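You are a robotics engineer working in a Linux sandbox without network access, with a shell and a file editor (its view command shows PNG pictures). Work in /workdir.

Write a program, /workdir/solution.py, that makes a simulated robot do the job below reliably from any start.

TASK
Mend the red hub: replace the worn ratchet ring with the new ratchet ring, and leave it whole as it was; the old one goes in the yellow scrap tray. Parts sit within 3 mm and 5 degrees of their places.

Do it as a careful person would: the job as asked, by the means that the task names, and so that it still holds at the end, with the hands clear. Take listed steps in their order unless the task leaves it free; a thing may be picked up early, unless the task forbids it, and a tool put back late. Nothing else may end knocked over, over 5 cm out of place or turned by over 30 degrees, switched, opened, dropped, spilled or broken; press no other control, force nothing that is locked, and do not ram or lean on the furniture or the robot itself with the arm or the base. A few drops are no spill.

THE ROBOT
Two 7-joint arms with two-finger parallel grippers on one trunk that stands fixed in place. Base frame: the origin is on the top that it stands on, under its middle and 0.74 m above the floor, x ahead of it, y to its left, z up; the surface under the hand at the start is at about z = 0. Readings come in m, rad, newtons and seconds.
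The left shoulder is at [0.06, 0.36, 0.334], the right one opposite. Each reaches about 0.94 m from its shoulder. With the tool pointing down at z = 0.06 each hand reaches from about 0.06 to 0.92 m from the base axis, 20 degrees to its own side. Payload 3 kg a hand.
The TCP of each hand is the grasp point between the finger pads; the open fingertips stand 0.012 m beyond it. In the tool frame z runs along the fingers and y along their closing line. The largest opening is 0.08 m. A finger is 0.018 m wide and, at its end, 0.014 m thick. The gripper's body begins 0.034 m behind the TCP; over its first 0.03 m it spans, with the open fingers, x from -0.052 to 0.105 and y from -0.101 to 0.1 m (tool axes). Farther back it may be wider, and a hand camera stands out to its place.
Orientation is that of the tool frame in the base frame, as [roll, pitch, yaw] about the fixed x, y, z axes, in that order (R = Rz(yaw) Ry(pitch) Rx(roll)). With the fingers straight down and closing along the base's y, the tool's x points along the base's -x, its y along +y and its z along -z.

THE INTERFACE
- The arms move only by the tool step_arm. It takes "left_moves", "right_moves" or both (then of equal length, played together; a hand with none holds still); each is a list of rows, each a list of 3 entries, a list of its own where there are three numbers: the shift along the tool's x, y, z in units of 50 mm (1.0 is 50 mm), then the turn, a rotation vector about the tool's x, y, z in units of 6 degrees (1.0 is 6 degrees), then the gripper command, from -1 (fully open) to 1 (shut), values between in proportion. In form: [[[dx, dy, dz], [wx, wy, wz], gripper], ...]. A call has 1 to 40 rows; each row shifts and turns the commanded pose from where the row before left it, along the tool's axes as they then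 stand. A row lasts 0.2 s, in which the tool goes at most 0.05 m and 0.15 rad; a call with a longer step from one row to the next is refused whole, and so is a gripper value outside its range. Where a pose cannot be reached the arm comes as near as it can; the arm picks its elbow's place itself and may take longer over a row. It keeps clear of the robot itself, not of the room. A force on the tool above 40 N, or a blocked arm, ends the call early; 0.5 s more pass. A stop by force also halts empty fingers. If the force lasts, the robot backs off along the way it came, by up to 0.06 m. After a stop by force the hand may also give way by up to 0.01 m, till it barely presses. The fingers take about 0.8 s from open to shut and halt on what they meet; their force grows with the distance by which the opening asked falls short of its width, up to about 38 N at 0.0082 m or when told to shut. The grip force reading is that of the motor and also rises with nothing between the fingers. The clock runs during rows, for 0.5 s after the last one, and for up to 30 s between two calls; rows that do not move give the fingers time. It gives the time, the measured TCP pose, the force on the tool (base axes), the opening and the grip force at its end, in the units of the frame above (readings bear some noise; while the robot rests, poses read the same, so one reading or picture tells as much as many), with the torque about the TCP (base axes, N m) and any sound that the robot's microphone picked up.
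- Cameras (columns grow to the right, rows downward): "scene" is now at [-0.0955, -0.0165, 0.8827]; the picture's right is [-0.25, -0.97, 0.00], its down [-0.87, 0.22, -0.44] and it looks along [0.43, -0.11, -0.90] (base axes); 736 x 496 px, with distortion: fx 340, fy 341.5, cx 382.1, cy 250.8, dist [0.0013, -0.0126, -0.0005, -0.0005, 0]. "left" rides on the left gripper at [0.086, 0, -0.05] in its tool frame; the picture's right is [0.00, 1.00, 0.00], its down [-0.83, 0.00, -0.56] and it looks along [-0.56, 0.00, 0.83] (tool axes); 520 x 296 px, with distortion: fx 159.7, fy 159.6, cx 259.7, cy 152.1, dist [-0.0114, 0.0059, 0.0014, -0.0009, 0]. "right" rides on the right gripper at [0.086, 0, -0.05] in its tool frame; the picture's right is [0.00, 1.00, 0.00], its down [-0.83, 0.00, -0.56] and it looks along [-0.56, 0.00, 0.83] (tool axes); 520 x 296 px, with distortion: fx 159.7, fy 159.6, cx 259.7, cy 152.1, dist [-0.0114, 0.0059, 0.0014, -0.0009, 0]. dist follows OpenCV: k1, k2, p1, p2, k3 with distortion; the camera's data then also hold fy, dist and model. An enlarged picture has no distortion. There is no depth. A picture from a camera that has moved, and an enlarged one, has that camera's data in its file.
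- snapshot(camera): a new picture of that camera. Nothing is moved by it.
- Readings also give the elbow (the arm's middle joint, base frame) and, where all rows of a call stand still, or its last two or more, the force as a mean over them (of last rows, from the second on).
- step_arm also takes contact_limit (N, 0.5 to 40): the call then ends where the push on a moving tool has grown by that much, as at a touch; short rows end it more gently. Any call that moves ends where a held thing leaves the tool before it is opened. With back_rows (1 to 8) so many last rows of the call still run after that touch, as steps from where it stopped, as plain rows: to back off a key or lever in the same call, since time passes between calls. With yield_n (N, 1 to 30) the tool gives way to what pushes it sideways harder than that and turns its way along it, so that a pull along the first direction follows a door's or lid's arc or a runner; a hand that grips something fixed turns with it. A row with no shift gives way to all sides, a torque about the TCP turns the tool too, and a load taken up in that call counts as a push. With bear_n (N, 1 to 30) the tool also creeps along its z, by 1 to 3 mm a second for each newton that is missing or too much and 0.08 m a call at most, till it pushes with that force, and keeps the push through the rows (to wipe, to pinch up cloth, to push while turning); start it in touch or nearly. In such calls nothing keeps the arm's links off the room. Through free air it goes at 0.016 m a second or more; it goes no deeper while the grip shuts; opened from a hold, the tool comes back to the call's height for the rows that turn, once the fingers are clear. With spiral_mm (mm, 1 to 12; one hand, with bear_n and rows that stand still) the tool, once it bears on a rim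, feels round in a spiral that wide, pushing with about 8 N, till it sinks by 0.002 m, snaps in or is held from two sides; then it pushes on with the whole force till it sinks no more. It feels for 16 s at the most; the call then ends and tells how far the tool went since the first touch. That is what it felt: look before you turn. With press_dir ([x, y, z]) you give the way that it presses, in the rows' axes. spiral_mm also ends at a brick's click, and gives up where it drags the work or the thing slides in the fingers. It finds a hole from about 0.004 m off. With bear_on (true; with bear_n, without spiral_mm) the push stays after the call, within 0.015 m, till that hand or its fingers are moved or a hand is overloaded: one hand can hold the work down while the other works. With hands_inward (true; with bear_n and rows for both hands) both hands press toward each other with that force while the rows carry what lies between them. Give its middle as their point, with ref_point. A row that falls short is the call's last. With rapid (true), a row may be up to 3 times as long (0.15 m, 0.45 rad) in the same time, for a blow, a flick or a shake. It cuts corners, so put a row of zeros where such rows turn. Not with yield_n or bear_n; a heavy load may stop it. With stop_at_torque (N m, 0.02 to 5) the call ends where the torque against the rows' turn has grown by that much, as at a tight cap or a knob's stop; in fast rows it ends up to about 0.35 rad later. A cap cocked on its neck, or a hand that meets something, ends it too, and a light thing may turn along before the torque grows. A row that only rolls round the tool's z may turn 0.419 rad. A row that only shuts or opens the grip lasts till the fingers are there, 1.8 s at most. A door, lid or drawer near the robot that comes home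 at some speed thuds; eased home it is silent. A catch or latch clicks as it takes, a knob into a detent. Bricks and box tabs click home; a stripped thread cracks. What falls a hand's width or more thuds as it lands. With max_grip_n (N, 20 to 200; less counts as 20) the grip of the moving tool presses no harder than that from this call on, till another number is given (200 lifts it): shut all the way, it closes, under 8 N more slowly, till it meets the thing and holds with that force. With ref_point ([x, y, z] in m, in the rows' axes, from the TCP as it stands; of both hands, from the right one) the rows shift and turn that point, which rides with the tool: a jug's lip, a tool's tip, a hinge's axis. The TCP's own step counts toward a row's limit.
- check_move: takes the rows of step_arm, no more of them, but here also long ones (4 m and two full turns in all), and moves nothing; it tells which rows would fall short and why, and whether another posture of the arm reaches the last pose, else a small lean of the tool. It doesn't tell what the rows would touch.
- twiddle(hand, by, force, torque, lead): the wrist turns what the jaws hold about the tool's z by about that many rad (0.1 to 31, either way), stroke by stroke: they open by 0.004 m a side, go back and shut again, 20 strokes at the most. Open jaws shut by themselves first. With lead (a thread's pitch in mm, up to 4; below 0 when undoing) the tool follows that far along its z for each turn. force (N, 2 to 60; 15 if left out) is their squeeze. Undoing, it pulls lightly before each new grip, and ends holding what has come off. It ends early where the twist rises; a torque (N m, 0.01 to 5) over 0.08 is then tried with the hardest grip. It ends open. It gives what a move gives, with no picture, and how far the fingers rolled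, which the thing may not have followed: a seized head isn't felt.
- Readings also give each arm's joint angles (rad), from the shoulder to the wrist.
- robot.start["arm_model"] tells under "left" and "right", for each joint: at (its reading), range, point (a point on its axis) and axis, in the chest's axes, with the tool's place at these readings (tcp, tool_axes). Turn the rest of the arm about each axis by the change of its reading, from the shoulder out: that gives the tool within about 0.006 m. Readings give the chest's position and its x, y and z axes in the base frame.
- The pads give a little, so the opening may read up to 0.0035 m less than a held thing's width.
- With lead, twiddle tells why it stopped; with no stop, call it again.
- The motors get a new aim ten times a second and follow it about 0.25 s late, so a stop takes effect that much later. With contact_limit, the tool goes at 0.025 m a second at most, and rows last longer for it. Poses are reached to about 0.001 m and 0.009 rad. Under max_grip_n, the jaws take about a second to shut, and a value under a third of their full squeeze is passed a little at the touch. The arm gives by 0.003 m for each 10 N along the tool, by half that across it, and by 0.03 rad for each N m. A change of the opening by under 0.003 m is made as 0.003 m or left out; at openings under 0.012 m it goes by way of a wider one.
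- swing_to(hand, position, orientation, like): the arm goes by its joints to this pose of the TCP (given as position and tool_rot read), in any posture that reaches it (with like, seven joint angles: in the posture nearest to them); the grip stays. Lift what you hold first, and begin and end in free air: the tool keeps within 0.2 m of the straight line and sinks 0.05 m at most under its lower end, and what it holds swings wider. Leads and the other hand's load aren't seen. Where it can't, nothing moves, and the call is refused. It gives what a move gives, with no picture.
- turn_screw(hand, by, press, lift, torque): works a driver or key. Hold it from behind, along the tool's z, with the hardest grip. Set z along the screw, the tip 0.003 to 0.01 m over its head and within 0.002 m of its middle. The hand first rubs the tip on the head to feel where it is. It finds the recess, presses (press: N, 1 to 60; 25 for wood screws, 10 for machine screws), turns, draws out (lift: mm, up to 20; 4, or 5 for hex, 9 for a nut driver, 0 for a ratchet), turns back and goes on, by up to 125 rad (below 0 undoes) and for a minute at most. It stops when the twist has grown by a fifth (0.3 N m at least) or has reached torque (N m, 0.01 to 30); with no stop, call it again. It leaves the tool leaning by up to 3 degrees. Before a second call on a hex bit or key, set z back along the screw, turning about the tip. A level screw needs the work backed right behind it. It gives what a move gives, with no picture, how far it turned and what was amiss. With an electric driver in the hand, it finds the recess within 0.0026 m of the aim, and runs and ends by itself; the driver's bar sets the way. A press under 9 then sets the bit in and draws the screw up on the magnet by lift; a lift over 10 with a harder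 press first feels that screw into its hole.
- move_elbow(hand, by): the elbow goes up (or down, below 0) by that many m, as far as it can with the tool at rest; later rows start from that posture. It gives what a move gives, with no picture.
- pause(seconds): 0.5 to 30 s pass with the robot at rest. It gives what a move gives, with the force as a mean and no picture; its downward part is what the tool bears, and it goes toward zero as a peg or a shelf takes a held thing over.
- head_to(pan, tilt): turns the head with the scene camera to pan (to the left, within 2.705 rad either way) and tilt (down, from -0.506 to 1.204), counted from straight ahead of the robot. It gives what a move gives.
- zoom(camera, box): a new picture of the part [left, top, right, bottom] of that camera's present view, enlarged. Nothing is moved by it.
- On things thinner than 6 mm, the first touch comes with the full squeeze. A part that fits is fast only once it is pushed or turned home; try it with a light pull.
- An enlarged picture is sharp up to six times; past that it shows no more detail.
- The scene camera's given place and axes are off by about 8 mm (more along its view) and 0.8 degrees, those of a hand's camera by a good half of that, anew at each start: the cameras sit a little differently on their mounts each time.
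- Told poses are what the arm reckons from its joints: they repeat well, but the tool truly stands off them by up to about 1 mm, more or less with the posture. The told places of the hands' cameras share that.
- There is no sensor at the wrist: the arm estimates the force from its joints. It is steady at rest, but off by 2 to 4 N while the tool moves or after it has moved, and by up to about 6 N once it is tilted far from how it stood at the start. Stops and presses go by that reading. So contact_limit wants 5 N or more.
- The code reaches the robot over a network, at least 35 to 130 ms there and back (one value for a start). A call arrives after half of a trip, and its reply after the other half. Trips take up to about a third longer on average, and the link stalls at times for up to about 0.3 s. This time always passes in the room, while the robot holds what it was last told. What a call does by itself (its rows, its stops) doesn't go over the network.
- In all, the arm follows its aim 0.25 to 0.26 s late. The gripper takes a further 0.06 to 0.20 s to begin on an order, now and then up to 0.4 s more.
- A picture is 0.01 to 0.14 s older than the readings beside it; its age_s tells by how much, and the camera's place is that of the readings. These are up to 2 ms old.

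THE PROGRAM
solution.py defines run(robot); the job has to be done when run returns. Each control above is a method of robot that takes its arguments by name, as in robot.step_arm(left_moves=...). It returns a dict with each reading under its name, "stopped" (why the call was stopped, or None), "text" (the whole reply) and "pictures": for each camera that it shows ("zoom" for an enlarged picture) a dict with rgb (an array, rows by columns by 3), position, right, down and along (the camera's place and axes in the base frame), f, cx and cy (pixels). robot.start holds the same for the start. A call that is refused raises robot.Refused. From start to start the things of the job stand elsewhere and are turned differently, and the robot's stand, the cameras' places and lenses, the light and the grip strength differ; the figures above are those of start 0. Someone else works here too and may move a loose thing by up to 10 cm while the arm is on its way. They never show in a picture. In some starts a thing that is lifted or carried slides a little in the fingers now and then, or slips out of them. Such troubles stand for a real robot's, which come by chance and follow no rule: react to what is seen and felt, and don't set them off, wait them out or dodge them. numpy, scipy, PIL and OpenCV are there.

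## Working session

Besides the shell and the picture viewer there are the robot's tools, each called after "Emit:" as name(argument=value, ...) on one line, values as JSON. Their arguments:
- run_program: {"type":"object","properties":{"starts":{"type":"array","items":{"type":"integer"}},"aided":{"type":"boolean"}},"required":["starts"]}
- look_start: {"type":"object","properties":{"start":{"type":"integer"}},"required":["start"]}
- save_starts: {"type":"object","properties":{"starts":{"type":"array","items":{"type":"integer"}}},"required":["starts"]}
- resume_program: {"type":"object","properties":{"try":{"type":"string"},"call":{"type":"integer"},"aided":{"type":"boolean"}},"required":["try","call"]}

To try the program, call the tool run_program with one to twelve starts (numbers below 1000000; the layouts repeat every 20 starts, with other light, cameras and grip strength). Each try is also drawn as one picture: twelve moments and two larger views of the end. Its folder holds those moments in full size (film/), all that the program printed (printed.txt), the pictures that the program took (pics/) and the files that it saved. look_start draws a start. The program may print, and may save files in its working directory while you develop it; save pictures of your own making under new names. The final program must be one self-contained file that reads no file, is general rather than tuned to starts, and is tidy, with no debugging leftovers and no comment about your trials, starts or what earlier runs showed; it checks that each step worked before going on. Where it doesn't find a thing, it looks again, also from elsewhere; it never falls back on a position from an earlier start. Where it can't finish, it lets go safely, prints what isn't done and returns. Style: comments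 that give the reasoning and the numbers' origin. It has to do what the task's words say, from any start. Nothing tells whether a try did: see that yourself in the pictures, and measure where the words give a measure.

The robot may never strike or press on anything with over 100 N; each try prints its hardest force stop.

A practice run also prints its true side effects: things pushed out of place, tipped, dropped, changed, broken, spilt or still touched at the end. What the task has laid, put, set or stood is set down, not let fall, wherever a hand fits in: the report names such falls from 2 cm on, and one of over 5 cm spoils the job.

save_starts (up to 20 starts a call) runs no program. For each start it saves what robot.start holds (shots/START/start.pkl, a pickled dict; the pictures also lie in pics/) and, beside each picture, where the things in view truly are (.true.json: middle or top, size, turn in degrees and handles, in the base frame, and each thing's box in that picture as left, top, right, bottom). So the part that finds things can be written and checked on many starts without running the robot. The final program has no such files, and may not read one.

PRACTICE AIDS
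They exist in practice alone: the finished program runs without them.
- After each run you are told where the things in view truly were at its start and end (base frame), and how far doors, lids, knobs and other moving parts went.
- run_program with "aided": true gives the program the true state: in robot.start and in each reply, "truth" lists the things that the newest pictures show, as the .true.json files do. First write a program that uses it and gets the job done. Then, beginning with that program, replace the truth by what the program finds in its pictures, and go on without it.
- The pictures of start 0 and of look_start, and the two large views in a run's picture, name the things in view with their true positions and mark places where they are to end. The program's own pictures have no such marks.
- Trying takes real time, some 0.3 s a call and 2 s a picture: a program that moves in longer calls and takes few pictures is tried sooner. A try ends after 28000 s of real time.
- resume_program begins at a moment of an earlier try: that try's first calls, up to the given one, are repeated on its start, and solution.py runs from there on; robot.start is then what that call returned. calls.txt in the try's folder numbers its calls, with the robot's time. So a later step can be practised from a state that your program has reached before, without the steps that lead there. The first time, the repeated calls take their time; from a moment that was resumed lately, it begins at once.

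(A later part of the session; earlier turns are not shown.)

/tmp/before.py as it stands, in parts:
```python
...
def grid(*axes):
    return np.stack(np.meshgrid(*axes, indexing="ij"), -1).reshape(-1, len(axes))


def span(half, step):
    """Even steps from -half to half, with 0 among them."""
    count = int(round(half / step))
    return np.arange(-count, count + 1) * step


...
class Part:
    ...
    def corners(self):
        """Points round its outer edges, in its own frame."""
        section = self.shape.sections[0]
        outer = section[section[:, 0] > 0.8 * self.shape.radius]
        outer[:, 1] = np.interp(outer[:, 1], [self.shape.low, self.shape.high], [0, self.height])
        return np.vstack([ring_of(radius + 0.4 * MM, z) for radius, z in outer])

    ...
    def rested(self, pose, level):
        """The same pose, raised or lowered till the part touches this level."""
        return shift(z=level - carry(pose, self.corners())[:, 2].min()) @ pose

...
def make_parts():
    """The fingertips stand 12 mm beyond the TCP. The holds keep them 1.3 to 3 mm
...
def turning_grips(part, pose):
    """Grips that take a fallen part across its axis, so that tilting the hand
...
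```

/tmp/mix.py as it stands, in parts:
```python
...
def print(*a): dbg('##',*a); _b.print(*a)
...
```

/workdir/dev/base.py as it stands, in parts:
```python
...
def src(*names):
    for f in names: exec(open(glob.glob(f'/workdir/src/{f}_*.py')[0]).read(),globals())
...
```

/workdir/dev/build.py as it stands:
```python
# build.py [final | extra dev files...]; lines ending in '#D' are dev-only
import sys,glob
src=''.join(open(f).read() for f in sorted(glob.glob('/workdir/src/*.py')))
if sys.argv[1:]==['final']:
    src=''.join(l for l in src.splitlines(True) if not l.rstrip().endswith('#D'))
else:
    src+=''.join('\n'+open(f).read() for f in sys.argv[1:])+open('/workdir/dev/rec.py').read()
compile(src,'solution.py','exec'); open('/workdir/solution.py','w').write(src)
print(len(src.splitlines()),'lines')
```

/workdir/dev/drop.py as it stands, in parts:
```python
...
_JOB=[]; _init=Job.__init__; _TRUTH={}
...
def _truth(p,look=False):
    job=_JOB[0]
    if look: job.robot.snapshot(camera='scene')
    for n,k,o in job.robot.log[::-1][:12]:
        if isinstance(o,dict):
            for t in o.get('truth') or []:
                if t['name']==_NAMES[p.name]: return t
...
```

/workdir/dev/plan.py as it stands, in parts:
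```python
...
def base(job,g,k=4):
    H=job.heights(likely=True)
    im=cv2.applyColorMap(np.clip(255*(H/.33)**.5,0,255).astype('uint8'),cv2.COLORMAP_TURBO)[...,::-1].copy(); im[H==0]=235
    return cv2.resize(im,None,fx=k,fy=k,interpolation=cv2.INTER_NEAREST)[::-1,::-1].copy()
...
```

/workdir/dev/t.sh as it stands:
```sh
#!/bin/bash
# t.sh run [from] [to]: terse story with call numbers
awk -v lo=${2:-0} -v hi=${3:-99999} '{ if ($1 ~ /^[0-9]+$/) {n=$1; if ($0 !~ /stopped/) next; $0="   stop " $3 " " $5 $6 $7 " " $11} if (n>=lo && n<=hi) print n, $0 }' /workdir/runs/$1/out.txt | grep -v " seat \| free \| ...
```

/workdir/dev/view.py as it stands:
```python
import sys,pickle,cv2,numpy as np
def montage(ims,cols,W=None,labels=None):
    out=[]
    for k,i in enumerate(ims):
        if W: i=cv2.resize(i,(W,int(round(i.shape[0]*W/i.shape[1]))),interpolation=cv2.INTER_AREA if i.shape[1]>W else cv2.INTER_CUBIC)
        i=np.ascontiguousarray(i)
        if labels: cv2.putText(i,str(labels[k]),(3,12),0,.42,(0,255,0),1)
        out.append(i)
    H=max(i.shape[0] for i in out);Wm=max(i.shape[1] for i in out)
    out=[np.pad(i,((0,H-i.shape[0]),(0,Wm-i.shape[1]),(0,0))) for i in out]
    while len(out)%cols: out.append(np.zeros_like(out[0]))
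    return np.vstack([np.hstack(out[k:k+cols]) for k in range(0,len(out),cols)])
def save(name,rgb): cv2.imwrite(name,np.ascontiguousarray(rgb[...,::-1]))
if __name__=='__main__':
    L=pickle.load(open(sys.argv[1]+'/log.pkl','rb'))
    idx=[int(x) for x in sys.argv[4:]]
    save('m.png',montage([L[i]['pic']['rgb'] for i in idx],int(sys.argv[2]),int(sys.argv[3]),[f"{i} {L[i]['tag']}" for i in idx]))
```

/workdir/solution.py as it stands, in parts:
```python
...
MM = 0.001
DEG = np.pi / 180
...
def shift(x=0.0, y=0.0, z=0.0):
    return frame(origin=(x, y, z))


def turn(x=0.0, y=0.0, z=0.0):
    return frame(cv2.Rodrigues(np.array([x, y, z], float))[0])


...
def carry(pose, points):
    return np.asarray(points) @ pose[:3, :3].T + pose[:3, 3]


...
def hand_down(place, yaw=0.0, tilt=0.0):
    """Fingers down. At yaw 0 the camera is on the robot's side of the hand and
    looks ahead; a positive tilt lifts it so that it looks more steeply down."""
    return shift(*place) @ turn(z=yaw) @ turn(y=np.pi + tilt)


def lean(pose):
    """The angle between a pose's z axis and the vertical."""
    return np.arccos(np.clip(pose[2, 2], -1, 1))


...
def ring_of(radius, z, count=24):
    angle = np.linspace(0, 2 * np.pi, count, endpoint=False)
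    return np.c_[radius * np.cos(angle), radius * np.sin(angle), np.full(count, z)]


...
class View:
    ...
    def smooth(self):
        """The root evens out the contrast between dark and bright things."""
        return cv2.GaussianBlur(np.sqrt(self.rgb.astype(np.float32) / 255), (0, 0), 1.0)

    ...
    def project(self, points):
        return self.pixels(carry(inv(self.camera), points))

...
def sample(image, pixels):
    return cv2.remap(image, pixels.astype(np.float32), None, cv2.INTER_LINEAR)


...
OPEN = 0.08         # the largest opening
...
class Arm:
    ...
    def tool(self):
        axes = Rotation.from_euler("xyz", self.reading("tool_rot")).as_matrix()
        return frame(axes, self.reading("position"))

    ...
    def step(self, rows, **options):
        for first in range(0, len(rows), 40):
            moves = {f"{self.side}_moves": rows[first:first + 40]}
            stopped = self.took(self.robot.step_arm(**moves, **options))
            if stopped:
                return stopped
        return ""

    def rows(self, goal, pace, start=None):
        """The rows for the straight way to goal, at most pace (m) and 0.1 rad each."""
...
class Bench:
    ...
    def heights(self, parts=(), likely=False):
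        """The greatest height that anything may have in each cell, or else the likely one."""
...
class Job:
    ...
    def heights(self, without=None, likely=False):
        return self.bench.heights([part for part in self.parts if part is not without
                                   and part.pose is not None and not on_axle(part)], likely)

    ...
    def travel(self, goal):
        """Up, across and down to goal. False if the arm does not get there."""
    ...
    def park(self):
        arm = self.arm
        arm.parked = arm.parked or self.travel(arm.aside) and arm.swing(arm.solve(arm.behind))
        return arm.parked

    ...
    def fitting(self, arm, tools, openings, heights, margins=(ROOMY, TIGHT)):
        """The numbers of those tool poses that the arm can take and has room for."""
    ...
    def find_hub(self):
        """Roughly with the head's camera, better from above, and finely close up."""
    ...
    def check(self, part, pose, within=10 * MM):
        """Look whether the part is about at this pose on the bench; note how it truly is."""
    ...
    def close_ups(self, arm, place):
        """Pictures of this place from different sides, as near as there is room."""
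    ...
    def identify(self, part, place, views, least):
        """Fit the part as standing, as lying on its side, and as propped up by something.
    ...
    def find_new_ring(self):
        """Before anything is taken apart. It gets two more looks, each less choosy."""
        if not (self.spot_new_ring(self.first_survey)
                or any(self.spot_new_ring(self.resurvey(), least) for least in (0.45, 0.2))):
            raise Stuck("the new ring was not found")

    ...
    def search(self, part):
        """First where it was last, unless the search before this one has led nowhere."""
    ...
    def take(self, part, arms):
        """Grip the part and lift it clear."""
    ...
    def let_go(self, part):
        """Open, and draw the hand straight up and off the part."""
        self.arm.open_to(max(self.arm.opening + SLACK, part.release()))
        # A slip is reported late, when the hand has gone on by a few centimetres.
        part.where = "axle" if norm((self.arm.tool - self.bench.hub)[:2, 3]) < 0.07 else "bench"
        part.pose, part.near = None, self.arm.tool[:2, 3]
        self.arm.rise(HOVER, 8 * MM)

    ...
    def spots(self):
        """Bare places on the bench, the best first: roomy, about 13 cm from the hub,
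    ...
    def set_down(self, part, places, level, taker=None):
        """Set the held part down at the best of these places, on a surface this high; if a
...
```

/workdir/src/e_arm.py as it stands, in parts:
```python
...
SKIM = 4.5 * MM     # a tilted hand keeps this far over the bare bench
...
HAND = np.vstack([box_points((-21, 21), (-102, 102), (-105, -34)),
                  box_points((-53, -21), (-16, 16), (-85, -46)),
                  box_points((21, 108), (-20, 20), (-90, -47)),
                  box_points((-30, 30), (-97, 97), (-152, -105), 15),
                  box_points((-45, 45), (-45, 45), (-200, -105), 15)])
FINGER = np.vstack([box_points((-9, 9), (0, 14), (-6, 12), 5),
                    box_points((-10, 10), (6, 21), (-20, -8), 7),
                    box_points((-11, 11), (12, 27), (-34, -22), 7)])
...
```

```bash
cd /workdir && cp solution.py /tmp/final_v1.py && cat > dev/flip.py <<'EOF'
DROP_N=0
_rw=right_way; _F=[True]; _PROF=[]
def right_way(part,pose,views):
    out=_rw(part,pose,views)
    if part.name!='new ring': return out
    t=_truth(part)
    for view in views:
        eye=carry(inv(pose@part.middle),view.camera[:3,3])
        face=carry(pose,ring_of(12.2*MM,part.height*(eye[2]>0),144))
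        _PROF.append((len(_JOB[0].robot.log),t and t['tilt'],lean(pose)/DEG,eye[2]/norm(eye),np.log(sample(view.smooth[...,:2].mean(2),view.project(face)[None])[0]+.01)))
    _pk.dump(_PROF,open('prof.pkl','wb'))
    eye=carry(inv(pose@part.middle),views[0].camera[:3,3])
    return out@part.middle@turn(y=np.pi)@inv(part.middle) if _F[0] and abs(eye[2])>.3*norm(eye) else out
def _mend(s):
    for a in s.arms:
        if a.tool[0,3]>.46: a.step(a.rows(shift(x=.46-a.tool[0,3])@a.tool,25*MM))
    for s.arm in s.arms+s.arms[:1]: s.park()
    s.arm=None; s.find_hub(); s.find_new_ring(); p=s.new
    for _ in range(8):
        if p.pose is not None and lean(p.pose)<.3: break
        try:
            if p.pose is None and p.where!='hand': s.search(p); continue
            if p.where!='hand': s.take(p,s.arms)
            s.set_down(p,s.spots(),0,s.arms[0])
        except Trouble as e:
            print(e)
            if p.where=='hand' and s.arm.opening<p.gripped-.004: s.let_go(p)
    _F[0]=False; place=p.pose[:2,3]
    for v in itertools.islice(s.close_ups(s.arm,place),4): s.identify(p,place,[v],.4)
    for yaw in (0,1.5,-1.5):
      for tilt in (0,.6,-.4):
        if s.travel(hand_down((*place,.07),yaw,tilt)) if next(s.fitting(s.arm,[hand_down((*place,.07),yaw,tilt)],OPEN,s.heights()),-1)==0 else 0:
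            pose=p.pose; s.check(p,pose); p.pose=pose
Job.mend=_mend
EOF
python3 dev/build.py dev/drop.py dev/flip.py
```

```text
2110 lines
```

Emit:
run_program(starts=[171,172,173,174,179,180], aided=true)

```text
start 171: the program ran to its end; ended at 190 s after 134 calls; force stops 0; side effects: none; picture: runs/035_start171/film.png
truly, at the start (base frame, m): new ratchet ring middle [0.26, -0.046, 0.005], turned -178.0 degrees; black freehub body middle [0.31, 0.035, 0.14], turned -90.0 degrees; axle end cap middle [0.31, 0.035, 0.168], turned -90.0 degrees; scrap top [0.42, -0.11, 0.004], turned -90.0 degrees; bike computer middle [0.49, 0.29, 0.009], turned -90.0 degrees; hub service leaflet middle [0.626, -0.059, 0.133], turned -89.0 degrees; sprocket cluster middle [0.33, -0.356, 0.072], turned 90.0 degrees; twenty-one-tooth sprocket middle [0.332, -0.275, 0.054], turned 180.0 degrees; seventeen-tooth sprocket middle [0.331, -0.235, 0.046], turned 180.0 degrees; fifteen-tooth sprocket middle [0.33, -0.314, 0.042], turned -90.0 degrees; short silver riser middle [0.38, 0.29, 0.005], turned -90.0 degrees
truly, at the end (base frame, m): new ratchet ring middle [0.268, -0.09, 0.005], turned -179.0 degrees; black freehub body middle [0.31, 0.035, 0.14], turned -90.0 degrees; axle end cap middle [0.31, 0.035, 0.168], turned -90.0 degrees; scrap top [0.42, -0.11, 0.004], turned -90.0 degrees
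the job has stopped: 'NoneType' object is not subscriptable
Not done: the worn ring has to go in the tray.
Not done: the new ring has to go on the hub.
Not done: the spring has to go on the hub.
Not done: the freehub body has to go on the hub.
Not done: the end cap has to go on the hub.
Not done: the end cap has to be pressed home.

start 172: the program ran to its end; ended at 189 s after 132 calls; force stops 0; side effects: none; picture: runs/035_start172/film.png
truly, at the start (base frame, m): new ratchet ring middle [0.352, -0.008, 0.005], turned 110.0 degrees; black freehub body middle [0.31, -0.115, 0.14], turned -90.0 degrees; axle end cap middle [0.31, -0.115, 0.168], turned -90.0 degrees; scrap top [0.42, -0.26, 0.004], turned -90.0 degrees; hub service leaflet middle [0.587, -0.17, 0.133], turned -90.0 degrees; sprocket cluster middle [0.33, -0.506, 0.072], turned 90.0 degrees; twenty-one-tooth sprocket middle [0.332, -0.425, 0.054], turned 180.0 degrees; seventeen-tooth sprocket middle [0.331, -0.385, 0.046], turned 180.0 degrees; fifteen-tooth sprocket middle [0.33, -0.464, 0.042], turned -90.0 degrees; nineteen-tooth sprocket middle [0.332, -0.545, 0.05], turned 180.0 degrees; bike computer middle [0.49, 0.14, 0.009], turned -90.0 degrees
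truly, at the end (base frame, m): new ratchet ring middle [0.268, 0.01, 0.005], turned 110.0 degrees; black freehub body middle [0.31, -0.115, 0.14], turned -90.0 degrees; axle end cap middle [0.31, -0.115, 0.168], turned -90.0 degrees; scrap top [0.42, -0.26, 0.004], turned -90.0 degrees
the job has stopped: 'NoneType' object is not subscriptable
Not done: the worn ring has to go in the tray.
Not done: the new ring has to go on the hub.
Not done: the spring has to go on the hub.
Not done: the freehub body has to go on the hub.
Not done: the end cap has to go on the hub.
Not done: the end cap has to be pressed home.

start 173: the program ran to its end; ended at 207 s after 130 calls; force stops 0; side effects: none; picture: runs/035_start173/film.png
truly, at the start (base frame, m): new ratchet ring middle [0.21, -0.234, 0.005], turned -153.0 degrees; black freehub body middle [0.31, -0.215, 0.14], turned -90.0 degrees; axle end cap middle [0.31, -0.215, 0.168], turned -90.0 degrees; scrap top [0.42, -0.36, 0.004], turned -90.0 degrees; twenty-one-tooth sprocket middle [0.332, -0.525, 0.054], turned 180.0 degrees; seventeen-tooth sprocket middle [0.331, -0.485, 0.046], turned 180.0 degrees; sprocket cluster middle [0.33, -0.606, 0.072], turned 90.0 degrees; fifteen-tooth sprocket middle [0.33, -0.564, 0.042], turned -90.0 degrees; yellow scrap tray middle [0.42, -0.36, 0.015], turned -90.0 degrees; nineteen-tooth sprocket middle [0.332, -0.645, 0.05], turned 180.0 degrees; sprocket holder middle [0.33, -0.565, 0.019], turned -90.0 degrees; hub service leaflet middle [0.613, -0.245, 0.133], turned -97.0 degrees; bike computer middle [0.49, 0.04, 0.009], turned -90.0 degrees
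truly, at the end (base frame, m): new ratchet ring middle [0.266, -0.091, 0.005], turned 177.0 degrees; black freehub body middle [0.31, -0.215, 0.14], turned -90.0 degrees; axle end cap middle [0.31, -0.215, 0.168], turned -90.0 degrees; scrap top [0.42, -0.36, 0.004], turned -90.0 degrees
the job has stopped: 'NoneType' object is not subscriptable
Not done: the worn ring has to go in the tray.
Not done: the new ring has to go on the hub.
Not done: the spring has to go on the hub.
Not done: the freehub body has to go on the hub.
Not done: the end cap has to go on the hub.
Not done: the end cap has to be pressed home.

start 174: the program ran to its end; ended at 170 s after 122 calls; force stops 0; side effects: none; picture: runs/035_start174/film.png
truly, at the start (base frame, m): new ratchet ring middle [0.374, -0.043, 0.005], turned 1.0 degrees; black freehub body middle [0.31, -0.115, 0.14], turned -90.0 degrees; axle end cap middle [0.31, -0.115, 0.168], turned -90.0 degrees; scrap top [0.42, -0.26, 0.004], turned -90.0 degrees; sprocket cluster middle [0.33, -0.506, 0.072], turned 90.0 degrees; twenty-one-tooth sprocket middle [0.332, -0.425, 0.054], turned 180.0 degrees; seventeen-tooth sprocket middle [0.331, -0.385, 0.046], turned 180.0 degrees; fifteen-tooth sprocket middle [0.33, -0.464, 0.042], turned -90.0 degrees; nineteen-tooth sprocket middle [0.332, -0.545, 0.05], turned 180.0 degrees; sprocket holder middle [0.33, -0.465, 0.019], turned -90.0 degrees; cassette leaflet middle [0.634, -0.655, 0.133], turned -90.0 degrees; yellow scrap tray middle [0.42, -0.26, 0.015], turned -90.0 degrees
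truly, at the end (base frame, m): new ratchet ring middle [0.353, 0.009, 0.005], turned 0.0 degrees; black freehub body middle [0.31, -0.115, 0.14], turned -90.0 degrees; axle end cap middle [0.31, -0.115, 0.168], turned -90.0 degrees; scrap top [0.42, -0.26, 0.004], turned -90.0 degrees
the job has stopped: 'NoneType' object is not subscriptable
Not done: the worn ring has to go in the tray.
Not done: the new ring has to go on the hub.
Not done: the spring has to go on the hub.
Not done: the freehub body has to go on the hub.
Not done: the end cap has to go on the hub.
Not done: the end cap has to be pressed home.

start 179: the program ran to its end; ended at 192 s after 133 calls; force stops 0; side effects: none; picture: runs/035_start179/film.png
truly, at the start (base frame, m): new ratchet ring middle [0.264, 0.143, 0.005], turned -145.0 degrees; black freehub body middle [0.26, -0.015, 0.14], turned -90.0 degrees; axle end cap middle [0.26, -0.015, 0.168], turned -90.0 degrees; scrap top [0.37, -0.16, 0.004], turned -90.0 degrees; hub service leaflet middle [0.574, -0.019, 0.133], turned -90.0 degrees; bike computer middle [0.44, 0.24, 0.009], turned -90.0 degrees; short silver riser middle [0.33, 0.24, 0.005], turned -90.0 degrees; grey arm pad middle [0.34, 0.327, 0.011], turned -90.0 degrees; yellow scrap tray middle [0.37, -0.16, 0.015], turned -90.0 degrees; twenty-one-tooth sprocket middle [0.282, -0.325, 0.054], turned 180.0 degrees; seventeen-tooth sprocket middle [0.281, -0.285, 0.046], turned 180.0 degrees; sprocket cluster middle [0.28, -0.406, 0.072], turned 90.0 degrees; cassette leaflet middle [0.583, -0.555, 0.133], turned -90.0 degrees
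truly, at the end (base frame, m): new ratchet ring middle [0.359, 0.068, 0.005], turned -85.0 degrees; black freehub body middle [0.26, -0.015, 0.14], turned -90.0 degrees; axle end cap middle [0.26, -0.015, 0.168], turned -90.0 degrees; scrap top [0.37, -0.16, 0.004], turned -90.0 degrees
the job has stopped: 'NoneType' object is not subscriptable
Not done: the worn ring has to go in the tray.
Not done: the new ring has to go on the hub.
Not done: the spring has to go on the hub.
Not done: the freehub body has to go on the hub.
Not done: the end cap has to go on the hub.
Not done: the end cap has to be pressed home.

start 180: the program ran to its end; ended at 184 s after 127 calls; force stops 0; side effects: none; picture: runs/035_start180/film.png
truly, at the start (base frame, m): new ratchet ring middle [0.217, -0.186, 0.005], turned -24.0 degrees; black freehub body middle [0.31, -0.165, 0.14], turned -90.0 degrees; axle end cap middle [0.31, -0.165, 0.168], turned -90.0 degrees; scrap top [0.42, -0.31, 0.004], turned -90.0 degrees; sprocket cluster middle [0.33, -0.556, 0.072], turned 90.0 degrees; twenty-one-tooth sprocket middle [0.332, -0.475, 0.054], turned 180.0 degrees; nineteen-tooth sprocket middle [0.332, -0.595, 0.05], turned 180.0 degrees; fifteen-tooth sprocket middle [0.33, -0.514, 0.042], turned -90.0 degrees; seventeen-tooth sprocket middle [0.331, -0.435, 0.046], turned 180.0 degrees; sprocket holder middle [0.33, -0.515, 0.019], turned -90.0 degrees; hub service leaflet middle [0.611, -0.221, 0.133], turned -85.0 degrees; cassette leaflet middle [0.634, -0.705, 0.133], turned -90.0 degrees; yellow scrap tray middle [0.42, -0.31, 0.015], turned -90.0 degrees; bike computer middle [0.49, 0.09, 0.009], turned -90.0 degrees; short silver riser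 middle [0.38, 0.09, 0.005], turned -90.0 degrees
truly, at the end (base frame, m): new ratchet ring middle [0.286, -0.035, 0.005], turned -70.0 degrees; black freehub body middle [0.31, -0.165, 0.14], turned -90.0 degrees; axle end cap middle [0.31, -0.165, 0.168], turned -90.0 degrees; scrap top [0.42, -0.31, 0.004], turned -90.0 degrees
the job has stopped: 'NoneType' object is not subscriptable
Not done: the worn ring has to go in the tray.
Not done: the new ring has to go on the hub.
Not done: the spring has to go on the hub.
Not done: the freehub body has to go on the hub.
Not done: the end cap has to go on the hub.
Not done: the end cap has to be pressed home.
```

```bash
cd /workdir && cp /tmp/final_v1.py solution.py; X=zzz dev/t.sh 035_start171 | head -30; X=zzz dev/t.sh 035_start174 | head -12
```

```text
95 shows new ring 0.757 0.967 [0.259 -0.046 -0.000] 0.157
95 teeth 0.001 0.820
95 ## WRONG identify new ring [-0.4 -0.1 -0.7] lean 180 true [0.26, -0.046, 0.005] 0
95 grip new ring right [0.259 -0.046 0.013] [0. 0.]
105 shows new ring 0.574 0.965 [0.259 -0.045 0.008] 179.9
105 teeth 0.002 -0.783
105 ## WRONG check new ring [-0.3 0.2 -0.7] lean 180 true [0.26, -0.046, 0.005] 0
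111 ## the job has stopped: 'NoneType' object is not subscriptable
111 Traceback (most recent call last):
111 File "solution.py", line 1991, in reported
111 yield
111 File "solution.py", line 2000, in run
111 job.mend()
111 ~~~~~~~~^^
111 File "solution.py", line 2074, in _mend
111 _F[0]=False; place=p.pose[:2,3]
111 ~~~~~~^^^^^^
111 TypeError: 'NoneType' object is not subscriptable
111 
111 ## Not done: the worn ring has to go in the tray.
111 ## Not done: the new ring has to go on the hub.
111 ## Not done: the spring has to go on the hub.
111 ## Not done: the body has to go on the hub.
111 ## Not done: the cap has to go on the hub.
111 ## Not done: the cap has to be pressed home.
111 down new ring right [0.267 -0.088 0.014] [0. 0.]
117 shows new ring 0.455 1 [0.268 -0.086 0.050] 179.5
122 stop r [0.266,-0.089,0.013] 0.028
126 shows new ring 0.68 0.964 [0.267 -0.09 0.008] 179.6
126 teeth 0.001 -0.781
87 shows new ring 0.761 0.951 [0.373 -0.043 -0.000] 0.245
87 teeth 0.000 0.808
87 ## WRONG identify new ring [-0.4 -0.1 -0.6] lean 180 true [0.374, -0.043, 0.005] 0
87 grip new ring left [0.373 -0.043 0.013] [0. 0.]
93 shows new ring 0.576 0.837 [0.373 -0.043 0.008] 179.8
93 teeth 0.005 -0.762
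93 ## WRONG check new ring [-0.3 0. -0.6] lean 180 true [0.374, -0.043, 0.005] 0
99 ## the job has stopped: 'NoneType' object is not subscriptable
99 Traceback (most recent call last):
99 File "solution.py", line 1991, in reported
99 yield
99 File "solution.py", line 2000, in run
```

```bash
cd /workdir && cat > dev/turns.py <<'EOF'
exec(open('dev/base.py').read())
dbg=lambda *a:None
src('a','b','c','d','e','f','g')
for p in make_parts():
    for tip in (180,90+4*(p.name[0]=='f')):
        pose=p.rested(turn(y=tip*DEG),0); gs=turning_grips(p,pose)
        S=sorted({(round(np.degrees(np.arcsin(-t[2,0])*-1)),round(l/DEG)) for t,l in gs})
        print(p.name,tip,len(gs),S[:40])
EOF
python3 dev/turns.py; grep -h "grip new ring" runs/024_start1{08,10,14}/out.txt runs/017_start107/out.txt | awk '{print $(NF-1),$NF}' | uniq -c | head -20
```

```text
end cap 180 48 [(-30, 54), (-27, 54), (51, -30), (54, -30)]
end cap 90 25 [(-30, 51), (-27, 51), (-24, 51), (-21, 54), (-18, 54), (-15, 54), (-12, 54), (-9, 54), (-6, 54), (-3, 54), (0, 54), (3, 54), (18, -33), (21, -33), (24, -30), (27, -30), (30, -30), (33, -30), (36, -30), (39, -30), (42, -30), (45, -30), (48, -30), (51, -27), (54, -21)]
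freehub body 180 108 [(-33, 57), (-30, 60), (-27, 60), (-24, 60), (-21, 60), (48, -33), (51, -36), (54, -33), (57, -33)]
freehub body 94 19 [(-33, 61), (-30, 61), (-27, 61), (-24, 61), (-21, 61), (-18, 61), (-15, 61), (-12, 61), (-9, 61), (-6, 61), (33, -34), (36, -34), (39, -34), (42, -34), (45, -34), (48, -34), (51, -34), (54, -34), (57, -34)]
spring 180 0 []
spring 90 37 [(-33, 24), (-30, 51), (-27, 51), (-24, 51), (-21, 51), (-18, 51), (-15, 51), (-12, 51), (-9, 51), (-6, 51), (-3, 51), (0, -33), (0, 54), (3, -30), (3, 54), (6, -30), (6, 54), (9, -30), (9, 54), (12, -30), (12, 54), (15, -30), (15, 54), (18, -30), (18, 54), (21, -30), (24, -30), (27, -30), (30, -30), (33, -30), (36, -30), (39, -30), (42, -30), (45, -27), (48, -27), (51, -27), (54, -18)]
worn ring 180 0 []
worn ring 90 38 [(-33, 42), (-30, 51), (-27, 51), (-24, 51), (-21, 51), (-18, 51), (-15, 54), (-12, 54), (-9, 54), (-6, 54), (-3, 54), (0, -33), (0, 54), (3, -33), (3, 54), (6, -33), (6, 54), (9, -33), (9, 57), (12, -33), (12, 57), (15, -33), (15, 57), (18, -33), (18, 57), (21, -33), (24, -30), (27, -30), (30, -30), (33, -30), (36, -30), (39, -30), (42, -30), (45, -30), (48, -30), (51, -30), (54, -27), (57, -21)]
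new ring 180 0 []
new ring 90 38 [(-33, 42), (-30, 51), (-27, 51), (-24, 51), (-21, 51), (-18, 51), (-15, 54), (-12, 54), (-9, 54), (-6, 54), (-3, 54), (0, -33), (0, 54), (3, -33), (3, 54), (6, -33), (6, 54), (9, -33), (9, 57), (12, -33), (12, 57), (15, -33), (15, 57), (18, -33), (18, 57), (21, -33), (24, -30), (27, -30), (30, -30), (33, -30), (36, -30), (39, -30), (42, -30), (45, -30), (48, -30), (51, -30), (54, -27), (57, -21)]
      8 [0. 0.]
      1 [45. 45.]
      1 28. -28.]
      1 [45. 45.]
      1 [30. 30.]
      1 [45. 45.]
     21 [0. 0.]
      1 [27. 53.1176]
      1 9. -33.1285]
      1 [0. 0.]
      1 15. -15.]
      1 3. -33.5368]
      1 [15. 15.]
```

```bash
cd /workdir && cat > /tmp/t.py <<'EOF'
exec(open('dev/base.py').read())
dbg=lambda *a:None
src('a','b','c','d','e','f','g')
part=make_parts()[4]; pose=part.rested(turn(y=np.pi),0); middle=(pose@part.middle)[:3,3]
for tilt,last in ((45,-36),(45,-33),(48,-33),(48,-30),(51,-30),(54,-27),(57,-24),(-21,60),(-24,57),(-27,54)):
    tool=hand_down(middle,0,tilt*DEG); in_hand,corners=inv(tool)@pose,part.corners()
    slides=grid(span(16*MM,MM),[0],span(20*MM,MM)); F=[]
    for up in (tool[2,:3],hand_down((0,0,0),0,last*DEG)[2,:3]):
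        ground=(carry(in_hand,corners)@up).min(); lowest=min((FINGER@up).min()-MM,(HAND@up).min()-SKIM)
        F.append(slides@up+lowest>ground); print('   ',up,(FINGER@up).min()*1e3,(HAND@up).min()*1e3,ground*1e3,end='')
    wall=carry(in_hand,np.linspace(*part.wall,30)[:,None]*[0,0,1])-slides[:,None]
    held=((abs(wall[...,0])<8*MM)&(abs(wall[...,2]-3*MM)<8*MM)).mean(1)*9
    print('\n',tilt,last,(held*F[0]).max(),(held*F[1]).max(),(held*F[0]*F[1]).max())
EOF
python3 /tmp/t.py | sed 's/\(\.[0-9]\)[0-9]*/\1/g'; X=zzz dev/t.sh 024_start114 | grep "grip new\|down new\|identify new" | sed -n '1,4p;40,60p'
```

```text
    [ 0.7  0.   -0.7] -14.8 -4.9 -4.3    [-0.5  0.   -0.8] -14.9 -25.4 -15.8
 45 -36 6.0 0.0 0.0
    [ 0.7  0.   -0.7] -14.8 -4.9 -4.3    [-0.5  0.   -0.8] -14.9 -19.4 -15.9
 45 -33 6.0 9.0 1.8
    [ 0.7  0.   -0.6] -14.7 -8.6 -4.3    [-0.5  0.   -0.8] -14.9 -19.4 -15.8
 48 -33 5.6 9.0 1.5
    [ 0.7  0.   -0.6] -14.7 -8.6 -4.3    [-0.5   0.   -0.8] -14.8 -13.2 -15.9
 48 -30 5.6 9.0 5.6
    [ 0.7  0.   -0.6] -14.5 -12.2 -4.3    [-0.5   0.   -0.8] -14.8 -13.2 -15.8
 51 -30 4.5 9.0 4.5
    [ 0.8  0.   -0.5] -14.3 -15.8 -4.3    [-0.4  0.   -0.8] -14.7 -7.1 -15.8
 54 -27 0.9 9.0 0.9
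    [ 0.8  0.   -0.5] -14.0 -19.3 -4.3    [-0.4  0.   -0.9] -14.6 -0.9 -15.8
 57 -24 0.0 9.0 0.0
    [-0.3  0.   -0.9] -14.4 5.1 -4.3    [ 0.8  0.   -0.5 ] -13.7 -22.8 -15.8
 -21 60 5.3 2.6 0.3
    [-0.4  0.   -0.9] -14.6 -0.9 -4.3    [ 0.8  0.   -0.5] -14.0 -19.3 -15.8
 -24 57 5.6 9.0 1.2
    [-0.4  0.   -0.8] -14.7 -7.1 -4.3    [ 0.8  0.   -0.5] -14.3 -15.8 -15.8
 -27 54 5.6 9.0 3.3
86 ## RIGHT identify new ring [0.2 -0.9 -0.9] lean 0 true [0.374, -0.043, 0.005] 0
332 grip new ring left [0.374 -0.043 0.014] [0. 0.]
405 ## RIGHT identify new ring [0.9 -0.2 -1.6] lean 180 true [0.369, 0.178, 0.005] 180
405 grip new ring left [0.369 0.177 0.012] [0. 0.]
827 down new ring left [0.363 0.003 0.013] [0. 0.]
839 grip new ring left [0.366 0.004 0.016] [27. 53.117]
854 down new ring left [0.334 0.022 0.019] [53.117 0. ]
920 ## RIGHT identify new ring [0.4 -0.8 -0.2] lean 90 true [0.338, 0.014, 0.015] 90
920 grip new ring left [0.336 0.007 0.024] [9. -33.128]
```

```bash
cd /workdir && ls && md5sum solution.py /tmp/final_v1.py && wc -l src/*.py && cat src/g_grips.py
```

```text
dev
m.png
m0.png
m1.png
m2.png
m3.png
m4.png
pics
runs
shots
solution.py
src
src_014
start0
t.py
b4d8b90cdc2dea8e534b9b71c019578e  solution.py
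b4d8b90cdc2dea8e534b9b71c019578e  /tmp/final_v1.py
    34 src/a_head.py
    68 src/b_geometry.py
   184 src/c_edges.py
   172 src/d_parts.py
   271 src/e_arm.py
   262 src/f_bench.py
   100 src/g_grips.py
   501 src/h_job.py
   412 src/i_job2.py
  2004 total


# ---------------------------------------------------------------- grips

SPINS = np.array(sorted(range(-165, 181, 15), key=abs)) * DEG      # the least turn first
TILTS = np.radians([0, 15, -15, 30, -28, 45, 55])   # the last three are too much for the axle
SLACK = 12 * MM         # the fingers open this much wider than a part
STANDING = 30 * DEG     # a part that leans less is gripped along its axis


def useful_grips(part, pose):
    """Families of grips from which the part can be stood up or put on the axle, the
    best first. A grip is a tool pose, and the hand's tilt for setting the part down."""
    if lean(pose) > STANDING:
        return [turning_grips(part, pose)]
    return [end_grips(part, pose), *(carrying_grips(part, pose, tilt) for tilt in TILTS[1:4])]


def spare_grips(part, pose):
    """Families of grips that get the part out of a cramped place. The pads are
    18 mm wide, so they may take it a little off their middle."""
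    return [[grip for aside in (0, 4 * MM, -4 * MM) for grip in carrying_grips(part, pose, tilt, aside)]
            for tilt in TILTS]


def end_grips(part, pose):
    """Grips along the part's axis, from above."""
    return [(pose @ hand_down((0, 0, part.hold), spin), 0.0) for spin in SPINS]


def turning_grips(part, pose):
    """Grips that take a fallen part across its axis, so that tilting the hand
    stands it up. Near the bench the hand can tilt from about -30 to 55 degrees,
    so a part that is upside down is first laid on its side. Best first."""
    axis, fallen = pose[:3, 2], lean(pose)
    goal = 90 * DEG if fallen > 130 * DEG else 0.0
    # On its side a narrow ring stays up only if it is put down nearly square.
    allowed = 12 * DEG if goal else part.topples - 12 * DEG
    bearings = SPINS[::2] if fallen > 172 * DEG else [np.arctan2(axis[1], axis[0])]
    middle = (pose @ part.middle)[:3, 3]
    grips = []
    for bearing, way, tilt in itertools.product(bearings, (1, -1), np.arange(-33, 58, 3) * DEG):
        if way * tilt < -20 * DEG:
            continue
        tool = hand_down(middle, bearing + (way < 0) * np.pi, tilt)
        for short in np.arange(0, allowed, 3 * DEG):
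            last = tilt - way * (fallen - goal - short)
            grip = place_pads(part, pose, tool, last) if -36 * DEG < last < 64 * DEG else None
            if grip is not None:
                grips.append((short + 0.1 * max(abs(tilt), abs(last)), grip, last))
                break
    return [grip[1:] for grip in sorted(grips, key=lambda grip: grip[0])]


def carrying_grips(part, pose, tilt, aside=0.0):
    """Grips from all sides with the hand at this tilt, that keep the part as it lies."""
    middle = (pose @ part.middle)[:3, 3]
    tools = [place_pads(part, pose, hand_down(middle, yaw, tilt), tilt, aside) for yaw in SPINS]
    return sorted([(tool, tilt) for tool in tools if tool is not None],
                  key=lambda grip: round(abs(grip[0][:3, 1] @ pose[:3, 2]) * 4))


def breadth(part, pose):
    """Of the part at this pose in the tool's frame, along the fingers' closing line."""
    across = abs(pose[1, 2])
    return part.width * np.sqrt(1 - min(across, 1) ** 2) + part.height * across


def place_pads(part, pose, tool, last, aside=0.0):
    """Slide this grip till the pads hold most of the part, while fingers and hand
    stay off the bench both now and at the last tilt. None if they can't."""
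    in_hand, corners = inv(tool) @ pose, part.corners()
    slides = grid(span(16 * MM, MM), [0], span(20 * MM, MM))
    fits = np.ones(len(slides), bool)
    for up in (tool[2, :3], hand_down((0, 0, 0), 0, last)[2, :3]):
        ground = (carry(in_hand, corners) @ up).min()
        lowest = min((FINGER @ up).min() - 1 * MM, (HAND @ up).min() - SKIM)
        fits &= slides @ up + lowest > ground
    # The pads, less their rounded rim, on the part's axis where it is as wide as its grip.
    wall = carry(in_hand, np.linspace(*part.wall, 30)[:, None] * [0, 0, 1]) - slides[:, None]
    held = ((abs(wall[..., 0]) < 8 * MM) & (abs(wall[..., 2] - 3 * MM) < 8 * MM)).mean(1)
    best = [0, 0, 3 * MM] + aside * np.cross(tool[2, :3], [0, 1, 0])
    held = held * np.ptp(part.wall) * fits - 0.05 * norm(wall.mean(1) - best, axis=1)
    return tool @ shift(*slides[held.argmax()]) if held.max() > 4 * MM else None


def resting_poses(part, place, tips):
    """The part on the bench at this place, tipped by these degrees toward all sides."""
    poses = []
    for tipped in np.radians(tips):
        if tipped < 100 * DEG or part.shape not in (RING, SPRING):     # these look the same both ways
            count = max(1, round(np.sin(tipped) * 18 * (1 + (len(tips) == 1))))
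            poses += [part.rested(shift(*place) @ turn(z=bearing) @ turn(y=tipped) @ inv(part.middle), 0)
                      for bearing in np.arange(count) * 2 * np.pi / count]
    return poses


def levelled(pose):
    """The same pose with its z axis straight up."""
    return shift(*pose[:3, 3]) @ turn(z=np.arctan2(pose[1, 0], pose[0, 0]))
```

```bash
cd /workdir && cat src/a_head.py && cat src/d_parts.py
```

```text
"""Mend the red hub: change its worn ratchet ring for the new one.

The service leaflet gives the order on the upright axle: ratchet ring, spring,
freehub body, end cap. Cap, body and spring are stood on the bench, the worn
ring is laid in the scrap tray, and the hub is built up again with the new ring.

Every place comes from this run's pictures. Each part is measured just before it
is gripped, in the fingers before it is set down, and again where it was left.
A part that is not where it should be is searched for, and stood up if need be.

Lengths are in metres and angles in radians, unless mm or degrees are named.
"""
import collections
import contextlib
import functools
import itertools
import traceback  #D

import cv2
import numpy as np
from numpy.linalg import inv, norm
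from scipy.ndimage import binary_opening, distance_transform_edt
from scipy.spatial.transform import Rotation

MM = 0.001
DEG = np.pi / 180


class Trouble(Exception):
    """A step did not work out. The job looks again and goes on from what it sees."""


class Stuck(Exception):
    """The job cannot go on."""


# ---------------------------------------------------------------- the things
# Sizes in mm, measured in close-ups. The hub's heights count from the bench,
# a part's from its own underside.

HUB = Shape([(0, 105), (29, 105), (29, 108), (21.2, 108), (21.2, 117), (20, 118),
             (15.2, 118), (15.2, 119), (9.5, 119), (9.5, 131.5), (7.5, 134.5),
             (7.5, 168), (6.1, 170), (0, 170)])
RING = Shape([(10.3, -0.3), (14.8, 0.5), (15, 8.6), (9.9, 8.8)])
SPRING = Shape([(11.8, -0.3), (12.6, 0.5), (12.6, 6.3), (11.3, 6.6)])
BODY = Shape([(16, 0), (19.9, -0.5), (19.9, 3.3), (16.8, 3.1), (17.5, 38.4), (15.6, 40.5),
              (13.4, 40), (9.2, 40), (7.8, 39.5), (7.8, 17), (16, 17)])
CAP = Shape([(7.8, 0), (11.1, 0), (11.1, 11), (9.5, 12), (9.6, 16), (5.9, 16), (5.9, 10), (7.8, 10)])

AXLE_TOP = HUB.high
LOOSE = 1.6 * MM                        # until it is pressed home, the cap stands this much higher
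PLATE_TOP = 8 * MM                      # of the blue plate under the hub's clamp
TRAY_FLOOR, TRAY_RIM = 4 * MM, 30 * MM


class Part:
    """One loose part of the hub, and what is known of its whereabouts."""

    def __init__(self, name, shape, colour, width, height, wall, seat, hold, topples, least):
        self.name, self.shape, self.colour = name, shape, colour
        self.width, self.height = width * MM, height * MM
        self.wall = np.array(wall) * MM     # between these heights it has that width
        self.seat = seat * MM           # height of its underside on the hub
        self.hold = hold * MM           # height of the TCP over its underside in a grip
        self.topples = topples * DEG    # leaning less than this, it falls back on its foot
        self.least = least              # on the axle, other edges agree with it less than this
        self.middle = shift(z=self.height / 2)
        self.pose = None                # None while nobody knows where it is
        self.near = None                # where it was last seen or held
        self.where = "hub"              # "hub" (seated), "axle", "bench", "tray" or "hand"
        self.in_hand = None             # its pose in the tool's frame
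        self.gripped = 0.0              # the opening with which it was taken
        self.tilt = 0.0                 # the hand's tilt for setting it down from this grip
        self.square = True              # it was gripped standing, so it can be held plumb
        self.searches = 0               # for it, since it was last gripped
        self.missed = None              # where the last look before a grip did not show it
        self.relayed = False            # it was left on the bench for the other arm

    def corners(self):
        """Points round its outer edges, in its own frame."""
        section = self.shape.sections[0]
        outer = section[section[:, 0] > 0.8 * self.shape.radius]
        outer[:, 1] = np.interp(outer[:, 1], [self.shape.low, self.shape.high], [0, self.height])
        return np.vstack([ring_of(radius + 0.4 * MM, z) for radius, z in outer])

    def release(self):
        """The opening at which the fingers come away clear of the held part."""
        return 2 * abs(carry(self.in_hand, self.corners())[:, 1]).max() + 11 * MM

    def rested(self, pose, level):
        """The same pose, raised or lowered till the part touches this level."""
        return shift(z=level - carry(pose, self.corners())[:, 2].min()) @ pose

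    def afloat(self, pose):
        """The same pose, raised if the measurement has sunk the part into the bench."""
        return max(pose, self.rested(pose, 0), key=lambda each: each[2, 3])

    def proof(self, change):
        """The agreement that proves the part found, where the bench has changed this much.
        Print on a leaflet can agree by 0.5, but has not changed by 0.2. Other things agree
        by up to 0.46. So may the part if it is half hidden, which later searches allow for."""
        return max(0.38 if self.searches > 1 else 0.47, 0.7 - change)


def on_axle(part):
    return part.where in ("hub", "axle")


def make_parts():
    """The fingertips stand 12 mm beyond the TCP. The holds keep them 1.3 to 3 mm
    over whatever a part rests on, and above the body's wide foot. A part topples
    at atan(radius of its foot / height of its middle)."""
    return (Part("end cap", CAP, "silver", 22, 16, (0, 10), 160, 15, 52, 0.56),
            Part("freehub body", BODY, "black", 35, 40, (16, 34), 120, 24, 42, 0.5),
            Part("spring", SPRING, "silver", 26, 7, (0, 7), 129, 13.3, 72, 0.56),
            Part("worn ring", RING, "brown", 30, 9, (0, 9), 120, 14.5, 72, 0.38),
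            Part("new ring", RING, "gold", 30, 9, (0, 9), 120, 14.5, 72, 0.38))


def coloured(view, colour):
    """1 where the picture has this colour, judged against the grey of the bench."""
    red, green, blue = np.moveaxis((view.smooth ** 2 + 0.01) / view.grey, 2, 0)
    warm, cool = red / green, blue / green
    glare = view.smooth[..., 0] > 0.98      # there a yellow metal comes out pale
    return {
        "red": warm > 2.0,
        "blue": blue > 1.35 * red,
        "gold": (cool < 0.62) & (warm > 0.95) & (warm < 1.6) & (green > 0.2) | glare & (cool < 0.85),
        "brown": (warm > 1.2) & (warm < 2.2) & (cool < 1.0) & (cool > 0.55) & (green < 0.6),
        "black": np.maximum(red, green) < 0.27,
        "silver": (abs(warm - 1) < 0.2) & (abs(cool - 1) < 0.25) & (green > 0.2),
    }[colour].astype(np.float32)


def edges_seen(shape, pose, view, hub, step=1.5 * MM):
    """The edges of a shape at this pose that the view shows, the hub hiding some."""
    eye = view.camera[:3, 3]
    points, tangents = shape.edges(carry(inv(pose), eye), step)
    if hub is None or norm(pose[:2, 3] - hub[:2, 3]) > 0.03:
        return points, tangents
    seen = ~HUB.hides(carry(inv(hub) @ pose, points), carry(inv(hub), eye))
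    return points[seen], tangents[seen]


def seek(shape, views, guesses, moves, spread, hub=None, costs=None, blur=0.5 * MM, tries=1):
    """Try each guess at a shape's pose with each of the moves, refine the best
    few, and return the best pose with its agreement. spread holds how far that may
    shift along x, y, z and tip; costs what is taken off for each guess and move."""
    found = []
    for number, guess in enumerate(guesses):
        score = -costs[number] if costs is not None else 0
        for view in views:
            pose = inv(view.camera) @ guess
            edges = edges_seen(shape, guess, view, hub, max(1.5 * MM, 2.5 * blur))
            pixels = round(blur * view.focal / max(pose[2, 3], 0.05), 0)
            score = score + view.agreement(pose, *edges, moves @ view.camera[:3, :3], pixels) / len(views)
        found.append((score.max(), shift(*moves[score.argmax()]) @ guess))
    found.sort(key=lambda pair: -pair[0])
    return max((refined(shape, views, pose, spread, hub) for _, pose in found[:tries]),
               key=lambda pair: pair[1])


def refined(shape, views, pose, spread, hub):
    middle = shift(z=(shape.low + shape.high) / 2)
    edges = [edges_seen(shape, pose, view, hub) for view in views]

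    def moved(numbers):
        return shift(*numbers[:3]) @ pose @ middle @ turn(*numbers[3:]) @ inv(middle)

    def model(numbers):
        return [(view, inv(view.camera) @ moved(numbers), *e) for view, e in zip(views, edges)]

    numbers = fit(model, np.zeros(5), [*spread, spread[3]], reaches=(4, 3, 2, 2))
    return moved(numbers), np.mean([view.agreement(*rest) for view, *rest in model(numbers)])


def shows(part, pose, agreement, views, hub=None, least=0.3):
    """Whether this really is the part: its edges agree and it has its colour. Half of
    a shiny part may mirror its surroundings, so a third of it in colour will do."""
    shares = []
    for view in views:
        eye = view.camera[:3, 3]
        skin = carry(pose, part.shape.skin(carry(inv(pose), eye)))
        if hub is not None:
            skin = skin[~HUB.hides(carry(inv(hub), skin), carry(inv(hub), eye))]
        if len(skin):
            shares.append(sample(coloured(view, part.colour), view.project(skin)[None]).mean())
    dbg('   shows', part.name, agreement, np.mean(shares), pose[:3, 3], lean(pose) / DEG)  #D
    return agreement > least and len(shares) > 0 and np.mean(shares) > 0.3


def right_way(part, pose, views):
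    """The pose, turned over if need be. The new ring's outline is the same both ways
    up, but its underside has 18 teeth. They make its brightness ripple by 1.3 %
    or more round the face, where the flat top stays under 0.4 %."""
    for view in views if part.name == "new ring" else []:
        eye = carry(inv(pose @ part.middle), view.camera[:3, 3])
        if abs(eye[2]) > 0.3 * norm(eye):
            face = carry(pose, ring_of(12.2 * MM, part.height * (eye[2] > 0), 144))
            light = np.log(sample(view.smooth[..., :2].mean(2), view.project(face)[None])[0] + 0.01)
            toothed = norm(np.fft.rfft(light)[16:21]) / 144 > 0.008
            dbg('   teeth', norm(np.fft.rfft(light)[16:21]) / 144, eye[2] / norm(eye))  #D
            if toothed == (eye[2] > 0):
                return pose @ part.middle @ turn(y=np.pi) @ inv(part.middle)
            break
    return pose
```

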